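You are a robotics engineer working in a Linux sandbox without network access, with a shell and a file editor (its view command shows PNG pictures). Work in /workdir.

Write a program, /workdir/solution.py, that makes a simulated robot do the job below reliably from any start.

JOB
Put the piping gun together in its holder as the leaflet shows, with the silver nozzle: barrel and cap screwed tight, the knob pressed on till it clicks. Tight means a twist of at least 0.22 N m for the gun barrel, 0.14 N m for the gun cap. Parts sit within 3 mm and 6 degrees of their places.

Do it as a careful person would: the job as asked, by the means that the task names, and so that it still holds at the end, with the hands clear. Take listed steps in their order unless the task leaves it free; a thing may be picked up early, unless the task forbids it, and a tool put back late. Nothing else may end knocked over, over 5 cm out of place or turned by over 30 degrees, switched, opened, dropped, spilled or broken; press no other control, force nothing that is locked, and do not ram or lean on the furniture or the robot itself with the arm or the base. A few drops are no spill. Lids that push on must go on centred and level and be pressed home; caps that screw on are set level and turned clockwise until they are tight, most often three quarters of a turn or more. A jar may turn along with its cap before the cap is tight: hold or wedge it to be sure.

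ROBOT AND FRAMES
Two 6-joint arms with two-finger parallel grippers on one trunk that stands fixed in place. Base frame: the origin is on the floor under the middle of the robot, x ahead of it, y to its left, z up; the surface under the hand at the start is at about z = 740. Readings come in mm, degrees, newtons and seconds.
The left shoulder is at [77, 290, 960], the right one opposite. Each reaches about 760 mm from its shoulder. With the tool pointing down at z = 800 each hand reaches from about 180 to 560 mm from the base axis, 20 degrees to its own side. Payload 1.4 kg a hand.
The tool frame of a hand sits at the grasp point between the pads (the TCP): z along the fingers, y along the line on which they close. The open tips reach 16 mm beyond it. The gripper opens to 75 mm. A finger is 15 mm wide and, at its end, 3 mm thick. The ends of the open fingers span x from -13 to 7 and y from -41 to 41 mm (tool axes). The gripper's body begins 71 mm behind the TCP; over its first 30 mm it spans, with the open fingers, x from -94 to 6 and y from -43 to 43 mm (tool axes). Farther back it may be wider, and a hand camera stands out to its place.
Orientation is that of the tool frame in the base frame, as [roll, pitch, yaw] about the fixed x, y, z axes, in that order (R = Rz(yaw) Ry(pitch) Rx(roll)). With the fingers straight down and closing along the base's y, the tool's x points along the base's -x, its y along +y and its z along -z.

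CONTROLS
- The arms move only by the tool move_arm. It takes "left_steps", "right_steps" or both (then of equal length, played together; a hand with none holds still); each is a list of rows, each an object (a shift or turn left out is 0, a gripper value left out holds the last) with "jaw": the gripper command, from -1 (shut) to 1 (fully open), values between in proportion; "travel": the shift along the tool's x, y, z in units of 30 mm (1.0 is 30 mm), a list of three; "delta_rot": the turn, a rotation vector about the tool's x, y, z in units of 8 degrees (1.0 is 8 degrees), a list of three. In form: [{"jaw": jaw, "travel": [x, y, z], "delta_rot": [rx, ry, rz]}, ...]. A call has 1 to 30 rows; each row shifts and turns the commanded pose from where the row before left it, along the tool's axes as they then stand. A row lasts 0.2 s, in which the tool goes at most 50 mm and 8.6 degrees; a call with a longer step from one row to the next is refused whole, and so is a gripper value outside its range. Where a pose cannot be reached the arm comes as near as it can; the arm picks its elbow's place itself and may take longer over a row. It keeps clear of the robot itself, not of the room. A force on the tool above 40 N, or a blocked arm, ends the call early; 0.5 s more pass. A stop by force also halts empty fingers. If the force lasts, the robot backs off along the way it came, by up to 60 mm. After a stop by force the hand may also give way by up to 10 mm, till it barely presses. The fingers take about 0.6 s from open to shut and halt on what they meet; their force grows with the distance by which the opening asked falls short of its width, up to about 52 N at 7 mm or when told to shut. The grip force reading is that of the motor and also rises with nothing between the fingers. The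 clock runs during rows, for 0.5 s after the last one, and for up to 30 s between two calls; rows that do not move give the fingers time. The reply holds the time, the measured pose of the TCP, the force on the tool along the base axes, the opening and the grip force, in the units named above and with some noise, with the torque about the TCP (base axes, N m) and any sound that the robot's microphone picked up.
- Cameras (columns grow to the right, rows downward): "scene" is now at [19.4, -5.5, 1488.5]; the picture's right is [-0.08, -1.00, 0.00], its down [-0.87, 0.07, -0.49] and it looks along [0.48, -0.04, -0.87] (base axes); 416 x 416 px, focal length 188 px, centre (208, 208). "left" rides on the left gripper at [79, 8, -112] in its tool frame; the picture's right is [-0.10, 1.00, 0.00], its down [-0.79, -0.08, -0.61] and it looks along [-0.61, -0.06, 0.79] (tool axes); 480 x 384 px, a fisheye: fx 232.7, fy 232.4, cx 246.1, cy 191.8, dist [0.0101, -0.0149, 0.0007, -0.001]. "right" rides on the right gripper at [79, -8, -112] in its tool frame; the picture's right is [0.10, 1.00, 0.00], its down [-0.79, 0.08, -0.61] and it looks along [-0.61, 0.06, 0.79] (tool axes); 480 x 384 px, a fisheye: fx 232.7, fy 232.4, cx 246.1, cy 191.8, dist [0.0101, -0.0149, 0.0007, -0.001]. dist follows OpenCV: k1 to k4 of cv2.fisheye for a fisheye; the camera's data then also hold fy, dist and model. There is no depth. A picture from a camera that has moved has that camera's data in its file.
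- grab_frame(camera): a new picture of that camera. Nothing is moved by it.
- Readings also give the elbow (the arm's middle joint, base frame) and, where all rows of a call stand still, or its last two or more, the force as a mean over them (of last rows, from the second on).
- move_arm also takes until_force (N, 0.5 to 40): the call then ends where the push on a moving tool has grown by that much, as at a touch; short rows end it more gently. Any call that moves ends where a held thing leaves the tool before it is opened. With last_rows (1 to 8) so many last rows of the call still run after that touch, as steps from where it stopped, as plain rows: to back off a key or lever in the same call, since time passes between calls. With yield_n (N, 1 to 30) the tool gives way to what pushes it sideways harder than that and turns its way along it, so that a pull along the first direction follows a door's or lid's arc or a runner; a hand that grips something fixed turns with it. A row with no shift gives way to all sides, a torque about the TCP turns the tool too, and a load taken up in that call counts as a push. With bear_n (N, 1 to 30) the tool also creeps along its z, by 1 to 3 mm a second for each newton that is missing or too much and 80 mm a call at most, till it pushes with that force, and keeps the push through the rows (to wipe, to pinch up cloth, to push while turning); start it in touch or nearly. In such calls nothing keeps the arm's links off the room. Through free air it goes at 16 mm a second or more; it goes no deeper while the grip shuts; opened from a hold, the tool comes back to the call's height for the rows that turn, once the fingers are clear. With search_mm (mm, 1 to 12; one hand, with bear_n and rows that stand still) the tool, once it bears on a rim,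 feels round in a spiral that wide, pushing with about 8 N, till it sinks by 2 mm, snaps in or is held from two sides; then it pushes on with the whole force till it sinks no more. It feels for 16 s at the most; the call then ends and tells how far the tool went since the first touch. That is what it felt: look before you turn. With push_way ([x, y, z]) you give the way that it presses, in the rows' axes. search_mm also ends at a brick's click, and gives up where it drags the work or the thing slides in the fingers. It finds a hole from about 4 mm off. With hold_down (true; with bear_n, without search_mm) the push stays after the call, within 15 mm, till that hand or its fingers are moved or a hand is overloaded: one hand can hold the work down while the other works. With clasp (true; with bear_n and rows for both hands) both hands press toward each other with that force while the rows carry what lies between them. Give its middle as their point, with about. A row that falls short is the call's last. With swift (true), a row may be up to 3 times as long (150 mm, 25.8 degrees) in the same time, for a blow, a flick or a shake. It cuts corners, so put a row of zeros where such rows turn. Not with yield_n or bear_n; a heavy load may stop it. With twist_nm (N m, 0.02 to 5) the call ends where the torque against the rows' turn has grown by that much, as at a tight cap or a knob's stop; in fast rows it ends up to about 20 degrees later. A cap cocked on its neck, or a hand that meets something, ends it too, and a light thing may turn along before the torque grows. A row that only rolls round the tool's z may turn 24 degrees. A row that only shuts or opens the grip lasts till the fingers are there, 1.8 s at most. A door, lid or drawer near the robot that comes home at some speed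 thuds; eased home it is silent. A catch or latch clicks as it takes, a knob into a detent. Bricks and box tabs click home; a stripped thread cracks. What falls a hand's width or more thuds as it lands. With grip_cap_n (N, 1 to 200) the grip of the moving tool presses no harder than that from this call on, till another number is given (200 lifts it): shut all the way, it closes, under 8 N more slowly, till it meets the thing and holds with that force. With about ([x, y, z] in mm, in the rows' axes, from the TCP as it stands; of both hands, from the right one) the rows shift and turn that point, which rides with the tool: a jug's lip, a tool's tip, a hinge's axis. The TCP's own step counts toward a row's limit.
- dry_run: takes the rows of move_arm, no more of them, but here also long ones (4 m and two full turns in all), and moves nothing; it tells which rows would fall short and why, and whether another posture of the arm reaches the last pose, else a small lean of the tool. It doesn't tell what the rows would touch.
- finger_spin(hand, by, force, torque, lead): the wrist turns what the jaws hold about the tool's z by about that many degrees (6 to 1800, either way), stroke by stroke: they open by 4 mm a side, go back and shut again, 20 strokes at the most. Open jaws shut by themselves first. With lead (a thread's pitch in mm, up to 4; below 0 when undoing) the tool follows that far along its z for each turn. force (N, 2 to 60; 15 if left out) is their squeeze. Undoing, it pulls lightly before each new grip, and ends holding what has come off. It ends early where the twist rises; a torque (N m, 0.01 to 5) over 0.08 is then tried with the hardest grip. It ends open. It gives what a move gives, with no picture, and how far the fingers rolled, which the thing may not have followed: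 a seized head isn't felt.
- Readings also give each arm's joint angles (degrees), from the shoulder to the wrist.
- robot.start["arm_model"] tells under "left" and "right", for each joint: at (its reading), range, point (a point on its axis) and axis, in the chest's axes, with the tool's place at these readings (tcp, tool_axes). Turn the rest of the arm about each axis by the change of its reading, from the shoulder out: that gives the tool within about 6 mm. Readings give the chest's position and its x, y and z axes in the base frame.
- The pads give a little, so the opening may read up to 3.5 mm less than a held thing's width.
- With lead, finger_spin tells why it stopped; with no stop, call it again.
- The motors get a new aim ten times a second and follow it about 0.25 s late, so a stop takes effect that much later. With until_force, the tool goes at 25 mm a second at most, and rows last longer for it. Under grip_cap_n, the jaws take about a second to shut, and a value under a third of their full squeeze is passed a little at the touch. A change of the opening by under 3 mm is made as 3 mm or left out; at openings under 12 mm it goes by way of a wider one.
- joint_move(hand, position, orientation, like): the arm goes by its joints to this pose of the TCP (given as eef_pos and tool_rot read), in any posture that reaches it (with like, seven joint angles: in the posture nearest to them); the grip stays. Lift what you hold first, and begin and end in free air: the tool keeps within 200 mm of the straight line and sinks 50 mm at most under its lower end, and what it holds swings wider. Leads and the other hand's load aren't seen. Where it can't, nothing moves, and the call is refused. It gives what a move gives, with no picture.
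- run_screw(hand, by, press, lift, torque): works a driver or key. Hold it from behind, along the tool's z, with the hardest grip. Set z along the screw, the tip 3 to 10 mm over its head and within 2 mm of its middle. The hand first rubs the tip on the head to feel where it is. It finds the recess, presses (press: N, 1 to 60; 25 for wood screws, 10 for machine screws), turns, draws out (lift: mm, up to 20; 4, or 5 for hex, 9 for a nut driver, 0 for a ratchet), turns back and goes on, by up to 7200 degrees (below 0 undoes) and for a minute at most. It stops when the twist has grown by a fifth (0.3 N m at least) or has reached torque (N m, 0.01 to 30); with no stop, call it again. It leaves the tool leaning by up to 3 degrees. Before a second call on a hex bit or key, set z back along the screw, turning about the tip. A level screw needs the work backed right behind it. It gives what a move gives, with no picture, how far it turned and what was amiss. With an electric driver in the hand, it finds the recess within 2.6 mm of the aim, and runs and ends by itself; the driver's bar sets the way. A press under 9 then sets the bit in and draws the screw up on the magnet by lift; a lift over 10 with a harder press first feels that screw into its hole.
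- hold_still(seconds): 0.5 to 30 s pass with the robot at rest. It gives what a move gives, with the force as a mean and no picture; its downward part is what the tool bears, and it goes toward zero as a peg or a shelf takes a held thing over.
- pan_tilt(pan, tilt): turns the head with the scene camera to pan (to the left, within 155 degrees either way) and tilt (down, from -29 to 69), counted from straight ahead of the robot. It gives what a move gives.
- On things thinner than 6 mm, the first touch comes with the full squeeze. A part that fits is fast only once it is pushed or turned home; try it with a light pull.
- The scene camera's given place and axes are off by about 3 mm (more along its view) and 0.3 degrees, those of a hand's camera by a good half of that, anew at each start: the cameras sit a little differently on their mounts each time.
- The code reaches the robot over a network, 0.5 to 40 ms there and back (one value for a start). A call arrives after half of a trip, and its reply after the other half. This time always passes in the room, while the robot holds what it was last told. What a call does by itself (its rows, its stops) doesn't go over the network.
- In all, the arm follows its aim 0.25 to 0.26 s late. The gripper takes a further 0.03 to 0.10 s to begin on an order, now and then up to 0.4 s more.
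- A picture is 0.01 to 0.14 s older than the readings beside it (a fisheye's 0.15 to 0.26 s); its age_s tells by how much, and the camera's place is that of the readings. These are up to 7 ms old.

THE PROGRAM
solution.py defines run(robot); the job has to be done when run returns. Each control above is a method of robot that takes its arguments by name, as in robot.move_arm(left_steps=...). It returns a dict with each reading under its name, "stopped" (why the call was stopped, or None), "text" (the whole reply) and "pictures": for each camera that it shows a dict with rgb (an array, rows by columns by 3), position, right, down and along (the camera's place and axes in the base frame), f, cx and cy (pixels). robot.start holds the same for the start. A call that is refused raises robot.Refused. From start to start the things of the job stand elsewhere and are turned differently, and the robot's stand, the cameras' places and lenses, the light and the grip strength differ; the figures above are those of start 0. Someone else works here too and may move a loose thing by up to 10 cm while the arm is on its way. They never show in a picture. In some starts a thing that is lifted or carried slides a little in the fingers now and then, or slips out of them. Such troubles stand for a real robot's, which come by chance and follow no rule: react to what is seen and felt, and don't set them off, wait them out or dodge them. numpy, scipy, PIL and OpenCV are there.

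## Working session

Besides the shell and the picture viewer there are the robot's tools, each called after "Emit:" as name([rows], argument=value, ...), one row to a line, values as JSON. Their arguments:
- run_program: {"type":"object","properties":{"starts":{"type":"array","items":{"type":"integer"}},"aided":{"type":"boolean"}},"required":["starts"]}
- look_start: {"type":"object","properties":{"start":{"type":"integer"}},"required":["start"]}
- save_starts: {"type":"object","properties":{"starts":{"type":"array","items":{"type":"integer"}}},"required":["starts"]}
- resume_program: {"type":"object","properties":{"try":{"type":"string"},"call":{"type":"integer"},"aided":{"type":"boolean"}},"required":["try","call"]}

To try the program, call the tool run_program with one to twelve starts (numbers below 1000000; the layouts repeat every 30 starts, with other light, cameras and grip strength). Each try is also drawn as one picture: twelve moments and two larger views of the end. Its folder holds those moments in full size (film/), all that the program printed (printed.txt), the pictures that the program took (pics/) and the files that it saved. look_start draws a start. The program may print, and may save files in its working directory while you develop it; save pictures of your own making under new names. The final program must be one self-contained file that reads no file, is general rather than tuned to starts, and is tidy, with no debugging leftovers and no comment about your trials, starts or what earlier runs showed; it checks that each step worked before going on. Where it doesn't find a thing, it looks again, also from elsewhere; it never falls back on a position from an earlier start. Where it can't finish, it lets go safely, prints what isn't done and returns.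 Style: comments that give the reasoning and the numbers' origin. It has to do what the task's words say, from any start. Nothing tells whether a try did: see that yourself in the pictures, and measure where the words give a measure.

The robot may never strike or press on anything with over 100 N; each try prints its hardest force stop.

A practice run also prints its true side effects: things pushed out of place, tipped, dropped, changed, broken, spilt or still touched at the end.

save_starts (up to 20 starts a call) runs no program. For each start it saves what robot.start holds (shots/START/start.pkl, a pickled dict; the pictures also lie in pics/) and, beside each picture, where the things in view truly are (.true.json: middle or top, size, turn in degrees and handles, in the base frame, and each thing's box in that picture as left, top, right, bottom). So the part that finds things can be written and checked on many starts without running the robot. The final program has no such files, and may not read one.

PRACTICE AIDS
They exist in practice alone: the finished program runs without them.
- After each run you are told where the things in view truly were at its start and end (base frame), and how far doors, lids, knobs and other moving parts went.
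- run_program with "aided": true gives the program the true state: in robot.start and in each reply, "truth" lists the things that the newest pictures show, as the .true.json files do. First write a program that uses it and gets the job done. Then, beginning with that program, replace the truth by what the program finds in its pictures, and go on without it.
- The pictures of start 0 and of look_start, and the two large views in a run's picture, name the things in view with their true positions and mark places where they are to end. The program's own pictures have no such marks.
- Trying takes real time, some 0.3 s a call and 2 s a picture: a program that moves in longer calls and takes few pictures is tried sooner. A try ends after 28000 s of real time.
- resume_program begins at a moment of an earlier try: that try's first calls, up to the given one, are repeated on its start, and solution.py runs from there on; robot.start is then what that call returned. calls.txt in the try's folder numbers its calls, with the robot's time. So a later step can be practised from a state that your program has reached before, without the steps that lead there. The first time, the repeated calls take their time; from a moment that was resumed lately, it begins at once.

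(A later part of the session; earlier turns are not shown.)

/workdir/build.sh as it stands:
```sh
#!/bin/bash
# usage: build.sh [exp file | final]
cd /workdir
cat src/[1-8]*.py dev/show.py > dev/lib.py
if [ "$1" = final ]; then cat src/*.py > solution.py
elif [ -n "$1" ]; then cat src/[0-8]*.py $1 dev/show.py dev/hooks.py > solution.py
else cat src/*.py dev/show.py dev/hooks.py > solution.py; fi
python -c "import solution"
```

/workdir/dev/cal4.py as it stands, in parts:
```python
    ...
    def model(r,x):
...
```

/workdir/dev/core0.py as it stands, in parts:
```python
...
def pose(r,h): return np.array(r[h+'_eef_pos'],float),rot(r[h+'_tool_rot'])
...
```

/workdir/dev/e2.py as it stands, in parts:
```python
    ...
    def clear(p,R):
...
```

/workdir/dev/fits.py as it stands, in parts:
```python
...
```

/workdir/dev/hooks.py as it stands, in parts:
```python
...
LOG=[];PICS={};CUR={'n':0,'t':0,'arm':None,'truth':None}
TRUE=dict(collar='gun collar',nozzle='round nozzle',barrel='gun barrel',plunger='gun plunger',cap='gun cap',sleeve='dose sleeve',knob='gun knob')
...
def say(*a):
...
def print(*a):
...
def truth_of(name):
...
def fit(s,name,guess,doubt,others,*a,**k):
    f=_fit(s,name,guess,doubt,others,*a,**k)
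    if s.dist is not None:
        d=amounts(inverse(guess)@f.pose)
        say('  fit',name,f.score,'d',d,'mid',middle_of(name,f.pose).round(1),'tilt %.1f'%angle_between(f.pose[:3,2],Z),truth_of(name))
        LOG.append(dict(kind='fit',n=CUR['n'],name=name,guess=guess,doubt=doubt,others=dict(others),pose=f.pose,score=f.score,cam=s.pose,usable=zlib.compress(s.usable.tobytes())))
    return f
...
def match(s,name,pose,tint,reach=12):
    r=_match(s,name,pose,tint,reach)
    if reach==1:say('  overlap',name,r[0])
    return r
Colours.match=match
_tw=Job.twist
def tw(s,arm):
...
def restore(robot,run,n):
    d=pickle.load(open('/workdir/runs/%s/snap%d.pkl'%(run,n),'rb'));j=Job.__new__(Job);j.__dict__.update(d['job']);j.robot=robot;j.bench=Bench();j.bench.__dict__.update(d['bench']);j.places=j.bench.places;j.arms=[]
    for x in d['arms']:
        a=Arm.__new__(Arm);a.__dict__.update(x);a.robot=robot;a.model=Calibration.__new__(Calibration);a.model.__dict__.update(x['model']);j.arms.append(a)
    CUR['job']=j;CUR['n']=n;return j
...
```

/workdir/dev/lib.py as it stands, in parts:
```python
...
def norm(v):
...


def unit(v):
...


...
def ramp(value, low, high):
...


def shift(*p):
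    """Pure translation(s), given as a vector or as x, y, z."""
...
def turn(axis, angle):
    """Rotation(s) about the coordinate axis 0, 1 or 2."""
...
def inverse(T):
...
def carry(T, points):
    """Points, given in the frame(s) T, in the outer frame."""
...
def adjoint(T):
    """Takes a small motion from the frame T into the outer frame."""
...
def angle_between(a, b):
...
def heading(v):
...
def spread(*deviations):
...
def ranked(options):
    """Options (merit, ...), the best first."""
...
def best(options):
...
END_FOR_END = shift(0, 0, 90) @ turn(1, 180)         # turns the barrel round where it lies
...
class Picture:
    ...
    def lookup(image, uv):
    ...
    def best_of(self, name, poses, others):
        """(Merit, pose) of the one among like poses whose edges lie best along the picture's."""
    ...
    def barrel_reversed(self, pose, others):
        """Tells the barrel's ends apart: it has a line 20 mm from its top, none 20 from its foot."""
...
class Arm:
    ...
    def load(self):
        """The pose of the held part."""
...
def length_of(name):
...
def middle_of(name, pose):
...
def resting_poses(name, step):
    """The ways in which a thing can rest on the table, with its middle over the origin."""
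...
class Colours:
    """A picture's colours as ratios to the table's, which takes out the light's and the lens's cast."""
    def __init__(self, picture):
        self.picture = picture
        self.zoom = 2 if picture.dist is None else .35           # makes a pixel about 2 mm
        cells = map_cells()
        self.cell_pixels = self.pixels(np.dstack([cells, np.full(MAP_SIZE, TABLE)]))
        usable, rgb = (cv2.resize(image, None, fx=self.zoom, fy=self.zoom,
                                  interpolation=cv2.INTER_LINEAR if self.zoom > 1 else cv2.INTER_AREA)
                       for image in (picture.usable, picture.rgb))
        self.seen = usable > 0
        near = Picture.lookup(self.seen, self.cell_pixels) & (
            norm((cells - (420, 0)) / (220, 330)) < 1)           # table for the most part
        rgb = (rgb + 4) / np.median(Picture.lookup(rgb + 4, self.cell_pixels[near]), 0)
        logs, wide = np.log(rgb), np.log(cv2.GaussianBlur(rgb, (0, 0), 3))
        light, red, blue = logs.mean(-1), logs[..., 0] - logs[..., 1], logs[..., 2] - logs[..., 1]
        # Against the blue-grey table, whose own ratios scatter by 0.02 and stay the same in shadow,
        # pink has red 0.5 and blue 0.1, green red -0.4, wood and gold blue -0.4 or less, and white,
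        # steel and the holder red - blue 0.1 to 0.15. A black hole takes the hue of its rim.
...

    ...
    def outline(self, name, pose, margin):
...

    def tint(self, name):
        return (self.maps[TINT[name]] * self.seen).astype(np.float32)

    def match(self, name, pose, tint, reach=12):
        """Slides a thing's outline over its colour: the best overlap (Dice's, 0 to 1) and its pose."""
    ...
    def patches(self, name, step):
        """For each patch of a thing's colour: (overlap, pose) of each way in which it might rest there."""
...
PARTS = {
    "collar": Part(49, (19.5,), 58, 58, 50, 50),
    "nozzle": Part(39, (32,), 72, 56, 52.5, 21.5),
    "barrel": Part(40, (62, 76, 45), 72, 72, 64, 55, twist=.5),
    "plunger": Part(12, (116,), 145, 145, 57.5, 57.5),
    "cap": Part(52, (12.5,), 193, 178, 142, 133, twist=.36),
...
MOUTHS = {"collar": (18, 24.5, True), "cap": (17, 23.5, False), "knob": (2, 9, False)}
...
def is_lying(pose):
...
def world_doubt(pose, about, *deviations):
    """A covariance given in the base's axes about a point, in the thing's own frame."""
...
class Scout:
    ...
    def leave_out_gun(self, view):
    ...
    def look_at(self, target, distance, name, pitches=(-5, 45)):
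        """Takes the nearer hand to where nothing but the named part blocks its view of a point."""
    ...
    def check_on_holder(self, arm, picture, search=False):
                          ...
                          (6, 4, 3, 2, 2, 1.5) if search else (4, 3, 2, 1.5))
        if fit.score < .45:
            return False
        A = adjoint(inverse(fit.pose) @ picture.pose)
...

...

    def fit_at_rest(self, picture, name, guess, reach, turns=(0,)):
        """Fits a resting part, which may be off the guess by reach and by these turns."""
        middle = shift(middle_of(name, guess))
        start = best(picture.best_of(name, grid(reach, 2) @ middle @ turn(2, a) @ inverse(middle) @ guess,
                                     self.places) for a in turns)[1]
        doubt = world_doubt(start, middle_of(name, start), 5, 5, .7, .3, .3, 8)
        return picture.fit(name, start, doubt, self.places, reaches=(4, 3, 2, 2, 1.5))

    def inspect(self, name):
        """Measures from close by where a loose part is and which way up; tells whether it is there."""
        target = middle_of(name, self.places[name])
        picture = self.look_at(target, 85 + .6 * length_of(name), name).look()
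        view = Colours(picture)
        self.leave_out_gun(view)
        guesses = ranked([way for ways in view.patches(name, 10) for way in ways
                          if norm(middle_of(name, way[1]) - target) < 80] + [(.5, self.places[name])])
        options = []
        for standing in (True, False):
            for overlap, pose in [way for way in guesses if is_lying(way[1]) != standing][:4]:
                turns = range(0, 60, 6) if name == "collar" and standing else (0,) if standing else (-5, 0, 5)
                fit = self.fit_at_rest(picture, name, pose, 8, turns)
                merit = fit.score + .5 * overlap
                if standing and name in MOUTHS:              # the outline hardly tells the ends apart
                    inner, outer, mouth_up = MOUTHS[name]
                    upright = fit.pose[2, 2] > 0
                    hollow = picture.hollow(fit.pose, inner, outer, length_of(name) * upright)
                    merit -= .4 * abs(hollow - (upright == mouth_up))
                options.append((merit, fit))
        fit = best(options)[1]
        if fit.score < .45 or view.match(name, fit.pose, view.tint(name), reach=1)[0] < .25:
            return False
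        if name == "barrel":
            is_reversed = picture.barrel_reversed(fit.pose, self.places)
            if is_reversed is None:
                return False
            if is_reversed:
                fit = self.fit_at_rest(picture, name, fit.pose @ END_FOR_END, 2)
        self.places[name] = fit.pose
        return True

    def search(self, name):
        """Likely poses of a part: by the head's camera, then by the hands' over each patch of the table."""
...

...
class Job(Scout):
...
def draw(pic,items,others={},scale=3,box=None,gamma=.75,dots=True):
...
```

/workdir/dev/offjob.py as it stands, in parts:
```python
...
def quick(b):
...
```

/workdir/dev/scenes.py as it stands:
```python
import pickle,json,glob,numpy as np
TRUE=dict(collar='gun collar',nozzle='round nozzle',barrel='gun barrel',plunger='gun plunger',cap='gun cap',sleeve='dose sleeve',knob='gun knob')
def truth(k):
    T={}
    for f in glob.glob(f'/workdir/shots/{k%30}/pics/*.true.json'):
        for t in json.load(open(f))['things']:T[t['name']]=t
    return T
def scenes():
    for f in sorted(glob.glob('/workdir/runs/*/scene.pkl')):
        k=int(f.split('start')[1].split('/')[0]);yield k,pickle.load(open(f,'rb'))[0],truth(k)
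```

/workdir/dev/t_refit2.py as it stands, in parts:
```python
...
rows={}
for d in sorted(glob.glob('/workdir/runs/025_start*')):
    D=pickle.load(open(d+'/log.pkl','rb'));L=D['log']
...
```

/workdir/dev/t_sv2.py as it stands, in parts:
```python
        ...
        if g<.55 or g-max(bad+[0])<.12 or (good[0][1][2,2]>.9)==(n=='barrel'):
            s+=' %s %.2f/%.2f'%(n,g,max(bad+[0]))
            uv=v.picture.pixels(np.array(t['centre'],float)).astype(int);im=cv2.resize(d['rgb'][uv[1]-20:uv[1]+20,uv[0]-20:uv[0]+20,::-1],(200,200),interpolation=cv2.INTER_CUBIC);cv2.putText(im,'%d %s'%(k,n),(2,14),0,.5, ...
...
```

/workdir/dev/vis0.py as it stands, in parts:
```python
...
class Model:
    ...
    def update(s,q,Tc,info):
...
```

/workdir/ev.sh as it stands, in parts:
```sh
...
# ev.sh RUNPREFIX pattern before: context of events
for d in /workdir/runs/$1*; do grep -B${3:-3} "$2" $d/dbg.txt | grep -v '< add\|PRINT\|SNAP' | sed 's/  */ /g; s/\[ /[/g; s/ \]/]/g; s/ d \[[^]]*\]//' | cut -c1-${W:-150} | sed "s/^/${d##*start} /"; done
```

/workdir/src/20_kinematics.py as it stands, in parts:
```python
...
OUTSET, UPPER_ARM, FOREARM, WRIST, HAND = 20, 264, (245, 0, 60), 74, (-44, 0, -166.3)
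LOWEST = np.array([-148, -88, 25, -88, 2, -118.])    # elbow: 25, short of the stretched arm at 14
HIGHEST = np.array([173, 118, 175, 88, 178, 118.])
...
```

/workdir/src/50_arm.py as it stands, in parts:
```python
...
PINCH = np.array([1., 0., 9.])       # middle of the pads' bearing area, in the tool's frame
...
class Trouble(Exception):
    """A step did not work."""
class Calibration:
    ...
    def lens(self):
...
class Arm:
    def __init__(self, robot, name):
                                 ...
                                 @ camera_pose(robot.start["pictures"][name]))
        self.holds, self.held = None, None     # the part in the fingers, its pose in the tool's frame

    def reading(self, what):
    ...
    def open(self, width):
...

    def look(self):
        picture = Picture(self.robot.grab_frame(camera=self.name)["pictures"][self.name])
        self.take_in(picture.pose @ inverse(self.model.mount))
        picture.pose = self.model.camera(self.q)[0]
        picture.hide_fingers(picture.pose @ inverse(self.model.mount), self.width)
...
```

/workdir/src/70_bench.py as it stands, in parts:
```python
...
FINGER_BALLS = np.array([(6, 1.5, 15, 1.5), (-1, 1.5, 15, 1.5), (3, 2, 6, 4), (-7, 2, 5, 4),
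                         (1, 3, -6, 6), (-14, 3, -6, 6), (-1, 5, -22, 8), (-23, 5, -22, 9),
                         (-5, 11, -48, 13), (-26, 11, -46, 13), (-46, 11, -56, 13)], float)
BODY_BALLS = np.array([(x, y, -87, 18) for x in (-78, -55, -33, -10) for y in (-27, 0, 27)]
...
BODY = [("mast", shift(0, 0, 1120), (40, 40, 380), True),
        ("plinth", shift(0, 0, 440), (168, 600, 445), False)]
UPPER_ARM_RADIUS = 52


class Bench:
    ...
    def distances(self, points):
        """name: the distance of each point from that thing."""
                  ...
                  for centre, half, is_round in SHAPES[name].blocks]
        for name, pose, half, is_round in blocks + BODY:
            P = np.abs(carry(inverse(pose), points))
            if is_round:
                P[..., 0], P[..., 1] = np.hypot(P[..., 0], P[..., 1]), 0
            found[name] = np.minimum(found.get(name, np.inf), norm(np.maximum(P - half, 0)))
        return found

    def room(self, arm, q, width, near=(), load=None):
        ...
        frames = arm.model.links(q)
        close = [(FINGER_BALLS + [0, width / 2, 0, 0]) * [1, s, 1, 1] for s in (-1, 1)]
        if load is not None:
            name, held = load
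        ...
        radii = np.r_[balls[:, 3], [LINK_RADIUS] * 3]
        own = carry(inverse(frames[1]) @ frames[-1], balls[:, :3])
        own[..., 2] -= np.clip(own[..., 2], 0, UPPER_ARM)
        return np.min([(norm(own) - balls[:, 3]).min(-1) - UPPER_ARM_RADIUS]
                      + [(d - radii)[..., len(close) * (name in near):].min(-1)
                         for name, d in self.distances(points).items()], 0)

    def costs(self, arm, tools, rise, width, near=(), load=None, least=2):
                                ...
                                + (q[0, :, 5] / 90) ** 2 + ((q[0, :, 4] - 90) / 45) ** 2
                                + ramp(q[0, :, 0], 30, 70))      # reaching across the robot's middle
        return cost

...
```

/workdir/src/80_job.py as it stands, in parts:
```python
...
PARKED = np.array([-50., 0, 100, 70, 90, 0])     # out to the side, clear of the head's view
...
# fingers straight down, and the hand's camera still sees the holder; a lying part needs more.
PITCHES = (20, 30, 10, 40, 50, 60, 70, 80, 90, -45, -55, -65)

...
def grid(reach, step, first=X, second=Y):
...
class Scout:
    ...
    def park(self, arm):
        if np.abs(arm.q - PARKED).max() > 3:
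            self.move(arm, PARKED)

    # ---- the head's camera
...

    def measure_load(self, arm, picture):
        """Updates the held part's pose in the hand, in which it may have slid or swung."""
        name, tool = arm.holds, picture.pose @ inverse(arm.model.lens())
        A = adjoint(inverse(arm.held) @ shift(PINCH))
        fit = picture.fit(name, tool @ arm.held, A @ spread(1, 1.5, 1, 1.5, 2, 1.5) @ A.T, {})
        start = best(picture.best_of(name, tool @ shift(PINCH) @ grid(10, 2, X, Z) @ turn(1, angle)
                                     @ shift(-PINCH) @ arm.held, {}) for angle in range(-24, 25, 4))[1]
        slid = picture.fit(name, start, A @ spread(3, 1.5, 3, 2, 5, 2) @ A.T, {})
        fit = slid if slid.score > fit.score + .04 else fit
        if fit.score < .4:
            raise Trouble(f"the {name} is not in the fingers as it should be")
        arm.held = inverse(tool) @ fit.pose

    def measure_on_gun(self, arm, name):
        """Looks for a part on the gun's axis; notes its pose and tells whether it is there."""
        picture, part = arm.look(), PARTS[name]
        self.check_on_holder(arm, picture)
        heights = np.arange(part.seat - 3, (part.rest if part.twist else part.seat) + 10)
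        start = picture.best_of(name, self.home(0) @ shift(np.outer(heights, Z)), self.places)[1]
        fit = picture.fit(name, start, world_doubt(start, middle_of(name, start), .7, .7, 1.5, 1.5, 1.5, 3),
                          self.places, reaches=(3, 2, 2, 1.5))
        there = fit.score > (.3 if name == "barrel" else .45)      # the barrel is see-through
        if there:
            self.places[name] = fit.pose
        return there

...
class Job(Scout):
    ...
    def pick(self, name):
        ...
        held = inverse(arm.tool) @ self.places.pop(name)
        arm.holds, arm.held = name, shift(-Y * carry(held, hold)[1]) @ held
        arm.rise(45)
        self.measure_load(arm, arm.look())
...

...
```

```bash
cd /workdir; python - <<'E'
import re
def sub(f,a,b,c=1):
    s=open(f).read();assert s.count(a)>=1,(f,a);open(f,'w').write(s.replace(a,b) if c==0 else s.replace(a,b,c))
sub('src/20_kinematics.py','''LOWEST = np.array([-148, -88, 25, -88, 2, -118.])    # elbow: 25, short of the stretched arm at 14''','''LOWEST = np.array([-148, -88, 30, -88, 2, -118.])    # elbow: 30, short of the stretched arm at 14''')
sub('src/50_arm.py','''    def look(self):
''','''    def look(self):
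        # The arm is 0.25 s late and the picture as old again, so it would show the arm still moving.
        self.robot.hold_still(seconds=.5)
''')
sub('src/50_arm.py','''        self.holds, self.held = None, None     # the part in the fingers, its pose in the tool's frame
''','''        self.holds = None                      # the part in the fingers
        self.taken = self.held = None          # its pose in the tool's frame, at the grip and now
        self.mishaps = []                      # postures in which something went wrong
''')
f='src/70_bench.py'
sub(f,'''(-5, 11, -48, 13), (-26, 11, -46, 13), (-46, 11, -56, 13)], float)''','''(-5, 11, -48, 13), (-26, 11, -46, 13), (-46, 11, -56, 13),
                         (-78, 10, -68, 14)], float)''')
sub(f,'''("plinth", shift(0, 0, 440), (168, 600, 445), False)]
UPPER_ARM_RADIUS = 52
''','''("plinth", shift(0, 0, 440), (170, 600, 440), False)]
UPPER_ARM_RADIUS = 52


def finger_balls(width):
    return np.vstack([(FINGER_BALLS + [0, width / 2, 0, 0]) * [1, s, 1, 1] for s in (-1, 1)])


def distance_from(points, pose, half, is_round):
    """From a box or an upright cylinder."""
    P = np.abs(carry(inverse(pose), points))
    if is_round:
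        P[..., 0], P[..., 1] = np.hypot(P[..., 0], P[..., 1]), 0
    return norm(np.maximum(P - half, 0))
''')
sub(f,'''        for name, pose, half, is_round in blocks + BODY:
            P = np.abs(carry(inverse(pose), points))
            if is_round:
                P[..., 0], P[..., 1] = np.hypot(P[..., 0], P[..., 1]), 0
            found[name] = np.minimum(found.get(name, np.inf), norm(np.maximum(P - half, 0)))
        return found
''','''        for name, *block in blocks + BODY:
            found[name] = np.minimum(found.get(name, np.inf), distance_from(points, *block))
        return found
''')
sub(f,'''        close = [(FINGER_BALLS + [0, width / 2, 0, 0]) * [1, s, 1, 1] for s in (-1, 1)]
''','''        close = [finger_balls(width)]
''')
sub(f,'''        own = carry(inverse(frames[1]) @ frames[-1], balls[:, :3])
        own[..., 2] -= np.clip(own[..., 2], 0, UPPER_ARM)
        return np.min([(norm(own) - balls[:, 3]).min(-1) - UPPER_ARM_RADIUS]
                      + [(d - radii)[..., len(close) * (name in near):].min(-1)
                         for name, d in self.distances(points).items()], 0)
''','''        gaps = [(d - radii)[..., len(close) * (name in near):] for name, d in self.distances(points).items()]
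        # The robot keeps clear of itself as though the fingers were wide open.
        balls = np.vstack([finger_balls(75), balls[2 * len(FINGER_BALLS):]])
        points = carry(frames[-1], balls[:, :3])
        own = carry(inverse(frames[1]) @ frames[-1], balls[:, :3])
        own[..., 2] -= np.clip(own[..., 2], 0, UPPER_ARM)
        own = [norm(own) - UPPER_ARM_RADIUS] + [distance_from(points, *block) for _, *block in BODY]
        return np.min([gap.min(-1) for gap in gaps + [d - balls[:, 3] for d in own]], 0)
''')
sub(f,'''                                + ramp(q[0, :, 0], 30, 70))      # reaching across the robot's middle
''','''                                + ramp(q[0, :, 0], 30, 70)       # reaching across the robot's middle
                                + sum(2 * ramp(norm(q[0] - bad), 30, 10) for bad in arm.mishaps))
''')
f='src/80_job.py'
sub(f,"PITCHES = (20, 30, 10, 40, 50, 60, 70, 80, 90, -45, -55, -65)","PITCHES = (20, 30, 10, 0, -15, -30, -45, -55, -65, 40, 50, 60, 70, 80, 90)")
s=open(f).read();a=s.index('    def measure_load');b=s.index('    def measure_on_gun')
s=s[:a]+'''    def measure_load(self, arm, picture):
        """Updates the held part's pose in the hand.

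        Its weight, or a push from below, slides it up or down and swings it about the pads. Seen from
        the side a part's distance is vague, so other shifts are tried only where these do not fit.
        """
        name, tool = arm.holds, picture.pose @ inverse(arm.model.lens())
        pads, A = tool @ shift(PINCH), adjoint(inverse(arm.taken) @ shift(PINCH))
        up = unit(tool[2, :3] * (1, 0, 1))
        slide = A @ np.r_[3 * up, 0, 0, 0]
        for shifts, swings, doubt in (
                (shift(np.outer(np.arange(-9, 9.1, 1.5), up)), range(-9, 10, 3), (1, 1.5, 1, 1.5, 2.5, 1.5)),
                (grid(12, 2, X, Z), range(-32, 33, 4), (3, 1.5, 3, 2, 5, 2))):
            options = [picture.best_of(name, pads @ shifts @ turn(1, a) @ shift(-PINCH) @ arm.taken, {})
                       for a in swings]
            start = best((merit - abs(a) / 200, pose) for a, (merit, pose) in zip(swings, options))[1]
            fit = picture.fit(name, start, A @ spread(*doubt) @ A.T + np.outer(slide, slide), {})
            if fit.score > .45:
                break
        if fit.score < .35:
            raise Trouble(f"the {name} is not in the fingers as it should be")
        arm.held = inverse(tool) @ fit.pose

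'''+s[b:]
open(f,'w').write(s)
sub(f,'''        arm.holds, arm.held = name, shift(-Y * carry(held, hold)[1]) @ held
''','''        arm.holds = name
        arm.taken = arm.held = shift(-Y * carry(held, hold)[1]) @ held     # the fingers centre it
''')
sub(f,'''            if np.abs(arm.q - PARKED).max() > 3:
                if arm.holds:''','''            if np.abs(arm.q - PARKED).max() > 3:
                arm.mishaps.append(arm.q)
                if arm.holds:''')
sub('dev/hooks.py',"a=Arm.__new__(Arm);a.__dict__.update(x)","a=Arm.__new__(Arm);a.mishaps=[];a.__dict__.update(x)")
E
./build.sh; cd dev; time python t_feas.py
```

```text
Traceback (most recent call last):
  File "/workdir/dev/t_feas.py", line 23, in <module>
    print(k,' '.join(out),flush=True)
    ~~~~~^^^^^^^^^^^^^^^^^^^^^^^^^^^^
TypeError: print() got an unexpected keyword argument 'flush'

real	0m1.990s
user	0m2.115s
sys	0m0.080s
```

```bash
cd /workdir/dev; echo "from builtins import print" >> offjob.py; time python t_feas.py
```

```text
0 cL20 nR40 bL70 bL50 pR30 cR20 sR20 kR20
1 cL15 ERR nozzle 398 0.4 noz-NONE[206. 216.] bR90 bR55 pR30 cR20 sL20 kL20
2 cL20 nL20 bL70 bL50 pR40 cL30 sR30 kR30
3 cL20 nL20 bR45 bL80n pR30 cR20 sR30 kL20
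4 cL20 nL20 bR80 bL60 pL40 cR30 sL30 kR30
5 cL20 nL20 bL80 bL60 pL50 cR20 sR20 kL30
6 cL10 nL30 bL80n bR45 pR30 cR20 sR30 kL20
7 cR15 nR0 bR80 bR60n pR40 cR20 sR20 kR30
8 cR20 nR20 bR45 bL80 pR20 cR20 sR20 kR20
9 cL20 nL20 bL50 bL70 pL50 cR30 sL20 kL20
10 cR20 nR20 bL80 bL80 pR30 cL40 sR20 kR20
11 cL20 nL20 bR50 bL60 pR30 cR30 sR20 kR20
12 cL20 nL20 bR80 bL80 pR40 cL20 sR30 kR30
13 cR20 nR20 bL55 bR65n pR30 cR20 sR20 kR20
14 cL20 nL20 bar-TURN bL70 pR40 cL20 sL20 kL20
15 cL20 nL20 bR80 bL80 pR30 cR20 sR40 kL30
16 cL20 nL20 ERR barrel 19 -1.0 bar-TURN bL20 pL50 cL30 sR40 kL20
17 cR20 nR20 bL55 bar-TURN pR30 cL30 sR40 kR30
18 cL15 nL20 bL80 bL70 pL40 cL20 sR30 kL20
19 cL20 nL20 bR80 bR80 pR30 cL30 sR20 kR20
20 cR20 nR20 bR55 bR70 pR50 cR20 sR30 kR40
21 cL30 nR20 bL45 bR55 pR40 cR20 sR30 kR20
22 cL10 nL20 bR80 bL65 pR30 cR20 sR20 kR20
23 cL20 nL20 bR55 bL60 pR20 cR20 sR20 kR20
24 cL20 nL20 bR50 bR70 pL30 cL20 sL20 kL40
25 cL30 ERR nozzle 462 0.4 noz-NONE[ 198. -337.] bL80 bL45 pR30 cR20 sR30 kR30
26 cL40 nL20 bL50 bR70 pR30 cR20 sR20 kR20
27 cL30 nR20 bL45 bR70 pR30 cR20 sR30 kR20
28 cR20 ERR nozzle 282 0.4 noz-NONE[ 151. -266.] bL60 bR45 pR20 cR20 sR20 kR20
29 cL15 nL20 bL60 bL70 pL20 cL20 sL40 kL30
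real	0m46.335s
user	0m46.415s
sys	0m0.108s
```

```bash
cd /workdir; python dev/fits.py 025.14:77,79,87,89,121,123,138,170,186,204 -holder +raw +box160
```

```text
10
```

View /workdir/v/a.png

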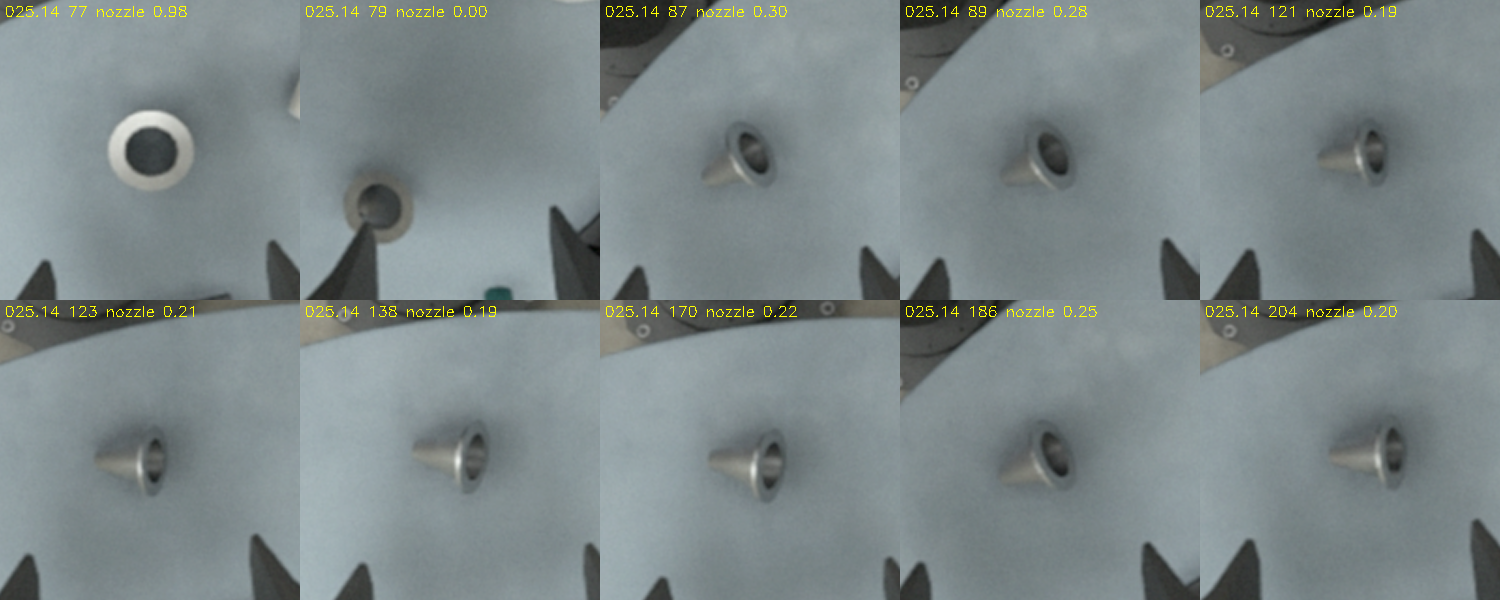

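```bash
cd /workdir; cat > dev/t_noz.py <<'E'
import sys,glob,pickle,zlib,time;sys.path.insert(0,'/workdir/dev')
from lib import *
from plot import grid as G
np.set_printoptions(precision=1,suppress=True,linewidth=220)
D=pickle.load(open('/workdir/runs/025_start14/log.pkl','rb'));ims=[]
B={f['n']:f for f in D['log'] if f['kind']=='fit' and f['name']=='nozzle'}
for n in (87,89,121,138,170,186,95,130,178,244):
    f=B[n];p=Picture(D['pics'][n]);p.pose=f['cam'];p.usable=np.frombuffer(zlib.decompress(f['usable']),'u1').reshape(p.usable.shape)
    t=middle_of('nozzle',f['pose']);t0=time.time()
    o=ranked(p.best_of('nozzle',grid(24,2)@shift(*t[:2],0)@w,f['others']) for w in resting_poses('nozzle',15))
    t1=time.time()-t0;fs=[]
    for m,s in o[:3]:
        fs.append(p.fit('nozzle',s,world_doubt(s,middle_of('nozzle',s),5,5,.7,1,1,8),f['others'],reaches=(4,3,2,2,1.5)))
    r=max(fs,key=lambda r:r.score);v=Colours(p)
    T=[x for x in (D['pics'][n]['truth']['things'] if isinstance(D['pics'][n]['truth'],dict) else D['pics'][n]['truth']) if x['name']=='round nozzle']
    print(n,'%.1fs'%t1,[round(m,2) for m,_ in o[:5]],[round(r.score,2) for r in fs],middle_of('nozzle',r.pose),'head %.0f tilt %.0f'%(heading(r.pose[:3,2]),angle_between(r.pose[:3,2],Z)),'ov %.2f'%v.match('nozzle',r.pose,v.tint('nozzle'),reach=1)[0],[(x['centre'],x['yaw'],x['tilt']) for x in T])
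    ims.append(cv2.resize(draw(p,[('nozzle',r.pose)],f['others'],3,100),(300,300)))
G(ims,5)
E
python dev/t_noz.py
```

```text
87 0.2s [np.float64(0.35), np.float64(0.35), np.float64(0.3), np.float64(0.26), np.float64(0.26)] [0.64, 0.64, 0.34] [268.5  54.3 752. ] head 83 tilt 68 ov 0.73 [([267.0, 53.0, 752.0], -29.0, 68)]
89 0.2s [np.float64(0.32), np.float64(0.32), np.float64(0.27), np.float64(0.26), np.float64(0.26)] [0.55, 0.55, 0.21] [268.3  54.6 752. ] head 83 tilt 68 ov 0.77 [([267.0, 53.0, 752.0], -29.0, 68)]
121 0.2s [np.float64(0.32), np.float64(0.26), np.float64(0.22), np.float64(0.22), np.float64(0.19)] [0.52, 0.52, 0.21] [267.   54.2 752. ] head 81 tilt 67 ov 0.76 [([267.0, 53.0, 752.0], -29.0, 68)]
138 0.2s [np.float64(0.31), np.float64(0.3), np.float64(0.23), np.float64(0.2), np.float64(0.2)] [0.57, 0.57, 0.21] [267.8  53.9 752. ] head 82 tilt 67 ov 0.73 [([267.0, 53.0, 752.0], -29.0, 68)]
170 0.2s [np.float64(0.3), np.float64(0.28), np.float64(0.27), np.float64(0.25), np.float64(0.23)] [0.58, 0.59, 0.46] [268.   54.  751.9] head 82 tilt 68 ov 0.76 [([267.0, 53.0, 752.0], -29.0, 68)]
186 0.2s [np.float64(0.32), np.float64(0.31), np.float64(0.29), np.float64(0.26), np.float64(0.23)] [0.48, 0.33, 0.49] [268.4  54.2 751.9] head 83 tilt 68 ov 0.75 [([267.0, 53.0, 752.0], -29.0, 68)]
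95 0.2s [np.float64(0.35), np.float64(0.32), np.float64(0.29), np.float64(0.28), np.float64(0.28)] [0.3, 0.38, 0.18] [290.3 230.6 756.5] head 149 tilt 180 ov 0.64 [([267.0, 53.0, 752.0], -29.0, 68)]
130 0.1s [np.float64(0.28), np.float64(0.27), np.float64(0.26), np.float64(0.25), np.float64(0.25)] [0.44, 0.56, 0.35] [456.2 677.4 752.1] head 60 tilt 67 ov nan [([267.0, 53.0, 752.0], -29.0, 68)]
178 0.1s [np.float64(0.31), np.float64(0.26), np.float64(0.25), np.float64(0.25), np.float64(0.25)] [0.53, 0.47, 0.54] [456.9 679.7 752.1] head -15 tilt 67 ov nan [([267.0, 53.0, 752.0], -29.0, 68)]
244 0.1s [np.float64(0.32), np.float64(0.31), np.float64(0.26), np.float64(0.25), np.float64(0.25)] [0.52, 0.47, 0.47] [460.5 664.2 752. ] head 17 tilt 67 ov nan [([267.0, 53.0, 752.0], -29.0, 68)]
numpy/_core/fromnumeric.py:3860: RuntimeWarning: Mean of empty slice.
  return _methods._mean(a, axis=axis, dtype=dtype,
numpy/_core/_methods.py:136: RuntimeWarning: invalid value encountered in divide
  ret = um.true_divide(
```

View /workdir/v/a.png

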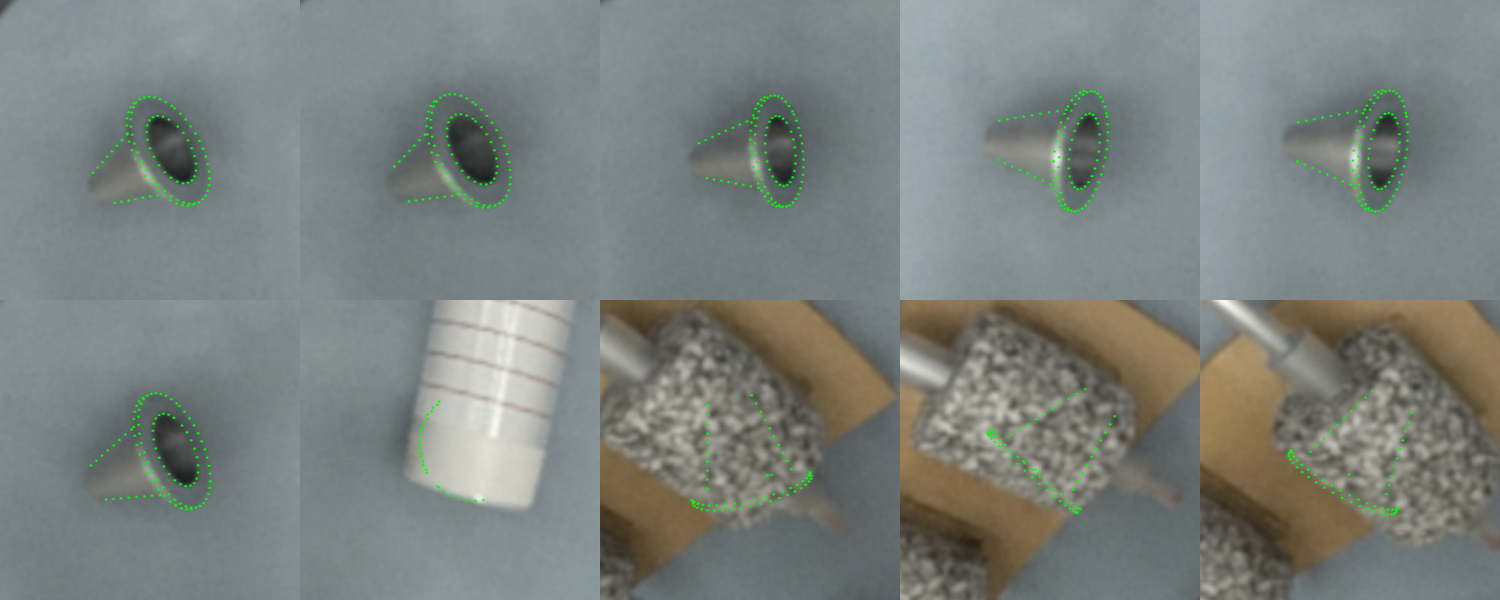

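```bash
cd /workdir; cat > dev/ed.py <<'E'
def sub(f,a,b,c=1):
    f='/workdir/'+(f if '/' in f else [x for x in __import__('glob').glob('src/%s*'%f,root_dir='/workdir')][0])
    s=open(f).read();assert s.count(a)>=1,(f,a);open(f,'w').write(s.replace(a,b) if c==0 else s.replace(a,b,c))
def between(f,a,b,new):
    f='/workdir/'+(f if '/' in f else [x for x in __import__('glob').glob('src/%s*'%f,root_dir='/workdir')][0])
    s=open(f).read();i=s.index(a);j=s.index(b,i) if b else len(s);open(f,'w').write(s[:i]+new+s[j:])
E
PYTHONPATH=dev python - <<'E'
from ed import *
sub('60','''        near = Picture.lookup(self.seen, self.cell_pixels) & (
            norm((cells - (420, 0)) / (220, 330)) < 1)           # table for the most part
''','''        far = norm((cells - (420, 0)) / (220, 330)) + 9 * ~Picture.lookup(self.seen, self.cell_pixels)
        near = far < far.min() + 1                               # table for the most part
''')
sub('60','''    def tint(self, name):''','''    def table_around(self, name, pose):
        """The share of bare table in a band round a thing's outline."""
        band = self.outline(name, pose, 16) & ~self.outline(name, pose, 6) & self.seen
        return self.maps["table"][band].sum() / (band.sum() + 1)

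    def tint(self, name):''')
between('80','    def fit_at_rest','    def search(self','''    def fit_at_rest(self, picture, name, guess, reach, turns=(0,)):
        """Fits a resting part, which may be off the guess by reach and by these turns."""
        middle = shift(middle_of(name, guess))
        start = best(picture.best_of(name, grid(reach, 2) @ middle @ turn(2, a) @ inverse(middle) @ guess,
                                     self.places) for a in turns)[1]
        doubt = world_doubt(start, middle_of(name, start), 5, 5, 1.5, .6, .6, 8)
        return picture.fit(name, start, doubt, self.places, reaches=(4, 3, 2, 2, 1.5))

    def recognise(self, picture, name, target):
        """The pose of a loose part near a point, if its edges, its colour and its surroundings agree."""
        view = Colours(picture)
        self.leave_out_gun(view)
        by_colour = [pose for _, pose in ranked(way for ways in view.patches(name, 10) for way in ways)
                     if norm(middle_of(name, pose) - target) < 80]
        spot = shift(*(middle_of(name, by_colour[0]) if by_colour else target)[:2], 0)
        by_edges = ranked(picture.best_of(name, grid(24, 2) @ spot @ way, self.places)
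                          for way in resting_poses(name, 15))
        guesses = ([pose for pose in by_colour if is_lying(pose)][:4] + [pose for _, pose in by_edges[:3]]
                   + [pose for pose in by_colour if not is_lying(pose)][:4])
        options, tint = [], view.tint(name)
        for guess in guesses:
            turns = (-5, 0, 5) if is_lying(guess) else range(0, 60, 6) if name == "collar" else (0,)
            fit = self.fit_at_rest(picture, name, guess, 8, turns)
            overlap = view.match(name, fit.pose, tint, reach=1)[0]
            merit = fit.score + .5 * overlap
            if name in MOUTHS and not is_lying(guess):           # the outline hardly tells the ends apart
                inner, outer, mouth_up = MOUTHS[name]
                upright = fit.pose[2, 2] > 0
                hollow = picture.hollow(fit.pose, inner, outer, length_of(name) * upright)
                merit -= .4 * abs(hollow - (upright == mouth_up))
            options.append((merit, fit, overlap))
        _, fit, overlap = best(options)
        if fit.score < .4 or overlap < .3 or view.table_around(name, fit.pose) < .3:
            return None
        is_reversed = name == "barrel" and picture.barrel_reversed(fit.pose, self.places)
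        if is_reversed:
            return self.fit_at_rest(picture, name, fit.pose @ END_FOR_END, 2).pose
        return None if is_reversed is None else fit.pose

    def inspect(self, name):
        """Measures from close by where a loose part is and which way up; tells whether it is there."""
        target = middle_of(name, self.places[name])
        arm = self.look_at(target, 85 + .6 * length_of(name), name)
        pose = self.recognise(arm.look(), name, target)
        if pose is None:
            arm.mishaps.append(arm.q)
            return False
        self.places[name] = pose
        return True

''')
sub('80','''            if fit.score < .45:
                raise Trouble(f"the {name} is no longer there")''','''            if fit.score < .33:
                raise Trouble(f"the {name} is no longer there")''')
sub('dev/hooks.py',"    if reach==1:say('  overlap',name,r[0])\n","")
sub('dev/hooks.py',"_tw=Job.twist",'''_rec=Job.recognise
def rec(s,pic,name,target):
    LOG.append(dict(kind='rec',n=CUR['n'],name=name,target=target,places=dict(s.places),done=list(s.done),cam=pic.pose,usable=zlib.compress(pic.usable.tobytes())))
    CUR['quiet']=True
    try:r=_rec(s,pic,name,target)
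    finally:CUR['quiet']=False
    say('  recognise',name,*(['None'] if r is None else [middle_of(name,r).round(1),'tilt %.0f head %.0f'%(angle_between(r[:3,2],Z),heading(r[:3,2]))]),'truth',truth_of(name));return r
Job.recognise=rec
_ta=Colours.table_around
def ta(s,name,pose):
    r=_ta(s,name,pose);say('  around',r,'overlap',s.match(name,pose,s.tint(name),reach=1)[0]);return r
Colours.table_around=ta
_tw=Job.twist''')
sub('dev/hooks.py',"        say('  fit',name,f.score","        if not CUR.get('quiet'):say('  fit',name,f.score")
E
./build.sh; cat > dev/t_rec.py <<'E'
from offjob import *
import re,glob
for d in sorted(glob.glob('/workdir/runs/025_start*')):
    D=pickle.load(open(d+'/log.pkl','rb'));txt=open(d+'/dbg.txt').read()
    ends=[(int(n),r) for n,r in re.findall(r'\[(\d+) \d+\] < inspect (\w+)',txt)]
    j=quick(D['bench']);out=[]
    for n,res in ends:
        fs=[f for f in D['log'] if f['kind']=='fit' and f['n']==n]
        if not fs:continue
        f=max(fs,key=lambda f:f['score']);name=f['name']
        p=Picture(D['pics'][n]);p.pose=f['cam'];p.usable=np.frombuffer(zlib.decompress(f['usable']),'u1').reshape(p.usable.shape)
        j.places.clear();j.places.update(f['others']);j.done=list(PARTS)[:list(PARTS).index(name)]
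        S.LOG.clear();msg=[];S.say=lambda *a:msg.append(a)
        CUR['truth']=D['pics'][n]['truth'];r=j.recognise(p,name,middle_of(name,f['others'][name]))
        t=[x for x in (CUR['truth']['things'] if isinstance(CUR['truth'],dict) else CUR['truth']) if x['name']==TRUE[name]]
        a=[m for m in msg if m[0]=='  around'];sc=max(x['score'] for x in S.LOG if x['kind']=='fit')
        e=norm(middle_of(name,r)-t[0]['centre']) if r is not None and t else -1
        ok=r is not None and 0<=e<14 and abs(angle_between(r[:3,2],Z)-t[0]['tilt'])<12
        out.append('%d%s%s %.2f/%s'%(n,name[:2],'' if ok else '-NONE' if r is None else '-WRONG',sc,'%.2f/%.2f'%(a[0][3],a[0][1]) if a else ''))
    print(d[-7:],' '.join(out),flush=True)
E
cd dev; time python t_rec.py
```

```text
_start1 41co 0.85/0.96/0.58 53co 0.69/0.96/1.00 63co-NONE 0.45/ 65co 0.65/0.96/0.99 75co 0.54/0.96/1.00 85co 0.58/0.95/1.00 96co-NONE 0.89/0.96/0.26 108co 0.63/0.96/1.00 118co 0.65/0.95/1.00 128co 0.72/0.95/1.00 139co 0.81/0.97/0.87
start10 40co 0.75/0.95/1.00 78no 0.93/0.82/0.97 116ba 0.62/0.98/1.00 277pl 0.88/0.80/0.98 318ca 0.79/0.98/0.98 477sl 0.99/0.96/1.00 518kn 0.66/0.98/1.00
start11 38co 0.79/0.97/1.00 75no 0.93/0.86/0.99 111ba 0.69/0.98/0.99 122ba 0.73/0.98/0.99 291pl 0.86/0.96/1.00 333ca 0.84/0.98/1.00 345ca 0.78/0.97/1.00 512sl 0.82/0.94/1.00 555kn 0.78/0.97/1.00
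start13 37co 0.79/0.97/0.94 73no 0.92/0.88/0.99 112ba 0.67/0.98/1.00 282pl 0.85/0.92/0.99 325ca 0.84/0.97/1.00 502sl 0.83/0.95/1.00 540kn 0.71/0.97/1.00
start14 40co 0.70/0.96/0.97 77no 0.98/0.88/1.00 87no 0.64/0.73/1.00 89no 0.55/0.77/1.00 91no-NONE 0.36/ 93no-WRONG 0.41/0.55/0.71 95no-WRONG 0.56/0.63/0.83 97no-WRONG 0.56/0.64/0.77 113no-WRONG 0.52/0.73/0.49 121no 0.49/0.76/1.00 123no 0.52/0.72/1.00 126no-NONE 0.26/ 128no-NONE 0.26/ 130no-NONE 0.53/0.76/0.01 138no 0.55/0.73/1.00 140no 0.47/0.78/1.00 142no-WRONG 0.40/0.68/0.80 144no-WRONG 0.44/0.62/0.79 146no-WRONG 0.52/0.77/0.43 154no 0.53/0.78/1.00 156no 0.45/0.78/1.00 158no-WRONG 0.45/0.79/0.88 160no-NONE 0.40/ 162no-NONE 0.58/0.77/0.10 170no 0.61/0.76/1.00 172no 0.64/0.75/1.00 174no-NONE 0.39/ 176no-WRONG 0.43/0.83/0.84 178no-NONE 0.61/0.80/0.03 186no 0.50/0.76/1.00 188no 0.46/0.75/1.00 190no-NONE 0.24/ 192no-NONE 0.29/ 194no-NONE 0.54/0.75/0.00 202no 0.47/0.77/1.00 204no 0.50/0.77/1.00 207no-NONE 0.63/0.53/0.22 209no-NONE 0.29/ 211no-NONE 0.60/0.75/0.00 219no 0.57/0.76/1.00 221no 0.52/0.72/1.00 223no-NONE 0.36/ 225no-NONE 0.40/ 227no-NONE 0.58/0.73/0.02 235no 0.48/0.78/1.00 237no 0.54/0.77/1.00 240no-NONE 0.32/ 242no-NONE 0.27/ 244no-WRONG 0.58/0.70/0.46
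_start3 40co 0.62/0.95/0.96 78no 0.95/0.87/1.00 117ba 0.71/0.97/0.99 281pl 0.77/0.96/1.00 325ca 0.73/0.98/1.00 488sl 0.68/0.92/1.00 595sl 0.72/0.96/1.00 657sl 0.76/0.96/0.98 698kn 0.66/0.97/0.98 710kn 0.65/0.97/0.99
_start4 38co 0.63/0.95/1.00 77no 0.90/0.89/0.68 115ba-NONE 0.56/0.98/1.00 117ba-NONE 0.63/0.98/1.00 120ba-NONE 0.20/ 122ba-NONE 0.17/ 125ba 0.62/0.98/1.00 296pl 0.79/0.75/0.83 344ca 0.86/0.97/1.00 356ca 0.90/0.97/1.00 368ca 0.88/0.98/1.00 533sl 0.93/0.95/0.99 572kn 0.81/0.97/1.00
_start5 39co 0.63/0.95/0.99 49co 0.71/0.95/0.96 87no 1.00/0.87/0.99 125ba-NONE 0.51/0.89/0.98 127ba-NONE 0.59/0.92/1.00 130ba-NONE 0.25/ 132ba-NONE 0.39/ 135ba-NONE 0.56/0.90/1.00 137ba-NONE 0.57/0.91/1.00 143ba 0.58/0.95/1.00 304pl 0.84/0.86/0.99 346ca 0.78/0.98/1.00 515sl 0.80/0.96/1.00 556kn 0.79/0.97/0.98
_start6 39co 0.67/0.95/0.98 41co 0.66/0.96/0.92 51co 0.56/0.96/0.99 89no 0.60/0.79/0.88 128ba 0.72/0.96/0.98 299pl 0.78/0.96/1.00 344ca 0.83/0.98/0.99 513sl 1.00/0.86/1.00 551kn 0.77/0.97/1.00
_start7 38co 0.55/0.96/0.99 41co 0.61/0.95/0.92 57co 0.61/0.96/0.96 60co 0.68/0.96/0.83 76co 0.68/0.95/1.00 92co 0.60/0.95/1.00 109co 0.60/0.95/0.96 125co 0.59/0.96/1.00 142co 0.59/0.95/0.99 159co 0.58/0.96/0.99 176co 0.65/0.96/0.94 192co 0.62/0.95/0.98
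_start8 38co 0.65/0.95/1.00 75no 0.85/0.81/0.90 114ba 0.67/0.98/1.00 126ba 0.64/0.98/1.00 138ba 0.61/0.98/1.00 150ba 0.66/0.98/1.00 168ba 0.65/0.98/1.00 329pl 0.81/0.95/0.94 381ca 0.73/0.98/1.00 548sl 0.95/0.96/1.00 586kn 0.64/0.97/1.00
_start9 39co 0.67/0.96/1.00 90no 0.91/0.87/0.99 133ba 0.69/0.98/0.75 306pl 0.80/0.82/0.99 351ca 0.75/0.97/0.96 524sl 0.83/0.92/1.00 569kn 0.70/0.97/1.00
real	1m36.617s
user	1m36.535s
sys	0m0.228s
```

```bash
cd /workdir; cat > dev/t_rec2.py <<'E'
from offjob import *
from plot import grid as G
ims=[]
for a in sys.argv[1:]:
  r,ns=a.split(':');D=pickle.load(open('/workdir/runs/'+r.replace('.','_start')+'/log.pkl','rb'));j=quick(D['bench'])
  for n in map(int,ns.split(',')):
    f=max([f for f in D['log'] if f['kind']=='fit' and f['n']==n],key=lambda f:f['score']);name=f['name']
    p=Picture(D['pics'][n]);p.pose=f['cam'];p.usable=np.frombuffer(zlib.decompress(f['usable']),'u1').reshape(p.usable.shape)
    j.places.clear();j.places.update(f['others']);j.done=list(PARTS)[:list(PARTS).index(name)];S.LOG.clear()
    q=j.recognise(p,name,middle_of(name,f['others'][name]));b=max(S.LOG[1:],key=lambda x:x['score']);q2=b['pose'] if q is None else q
    im=cv2.resize(draw(p,[(name,q2)],f['others'],2,150),(300,300));cv2.putText(im,'%s %d %.2f %s'%(r,n,b['score'],'none' if q is None else 'ok'),(4,16),0,.5,(0,255,255),1);ims.append(im)
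G(ims,5)
E
cd dev; python t_rec2.py 025.14:93,95,113,142,146,158,176,244 025.6:89 025.1:96 025.4:115,117 025.5:125,127,135
```

```text
(no output)
```

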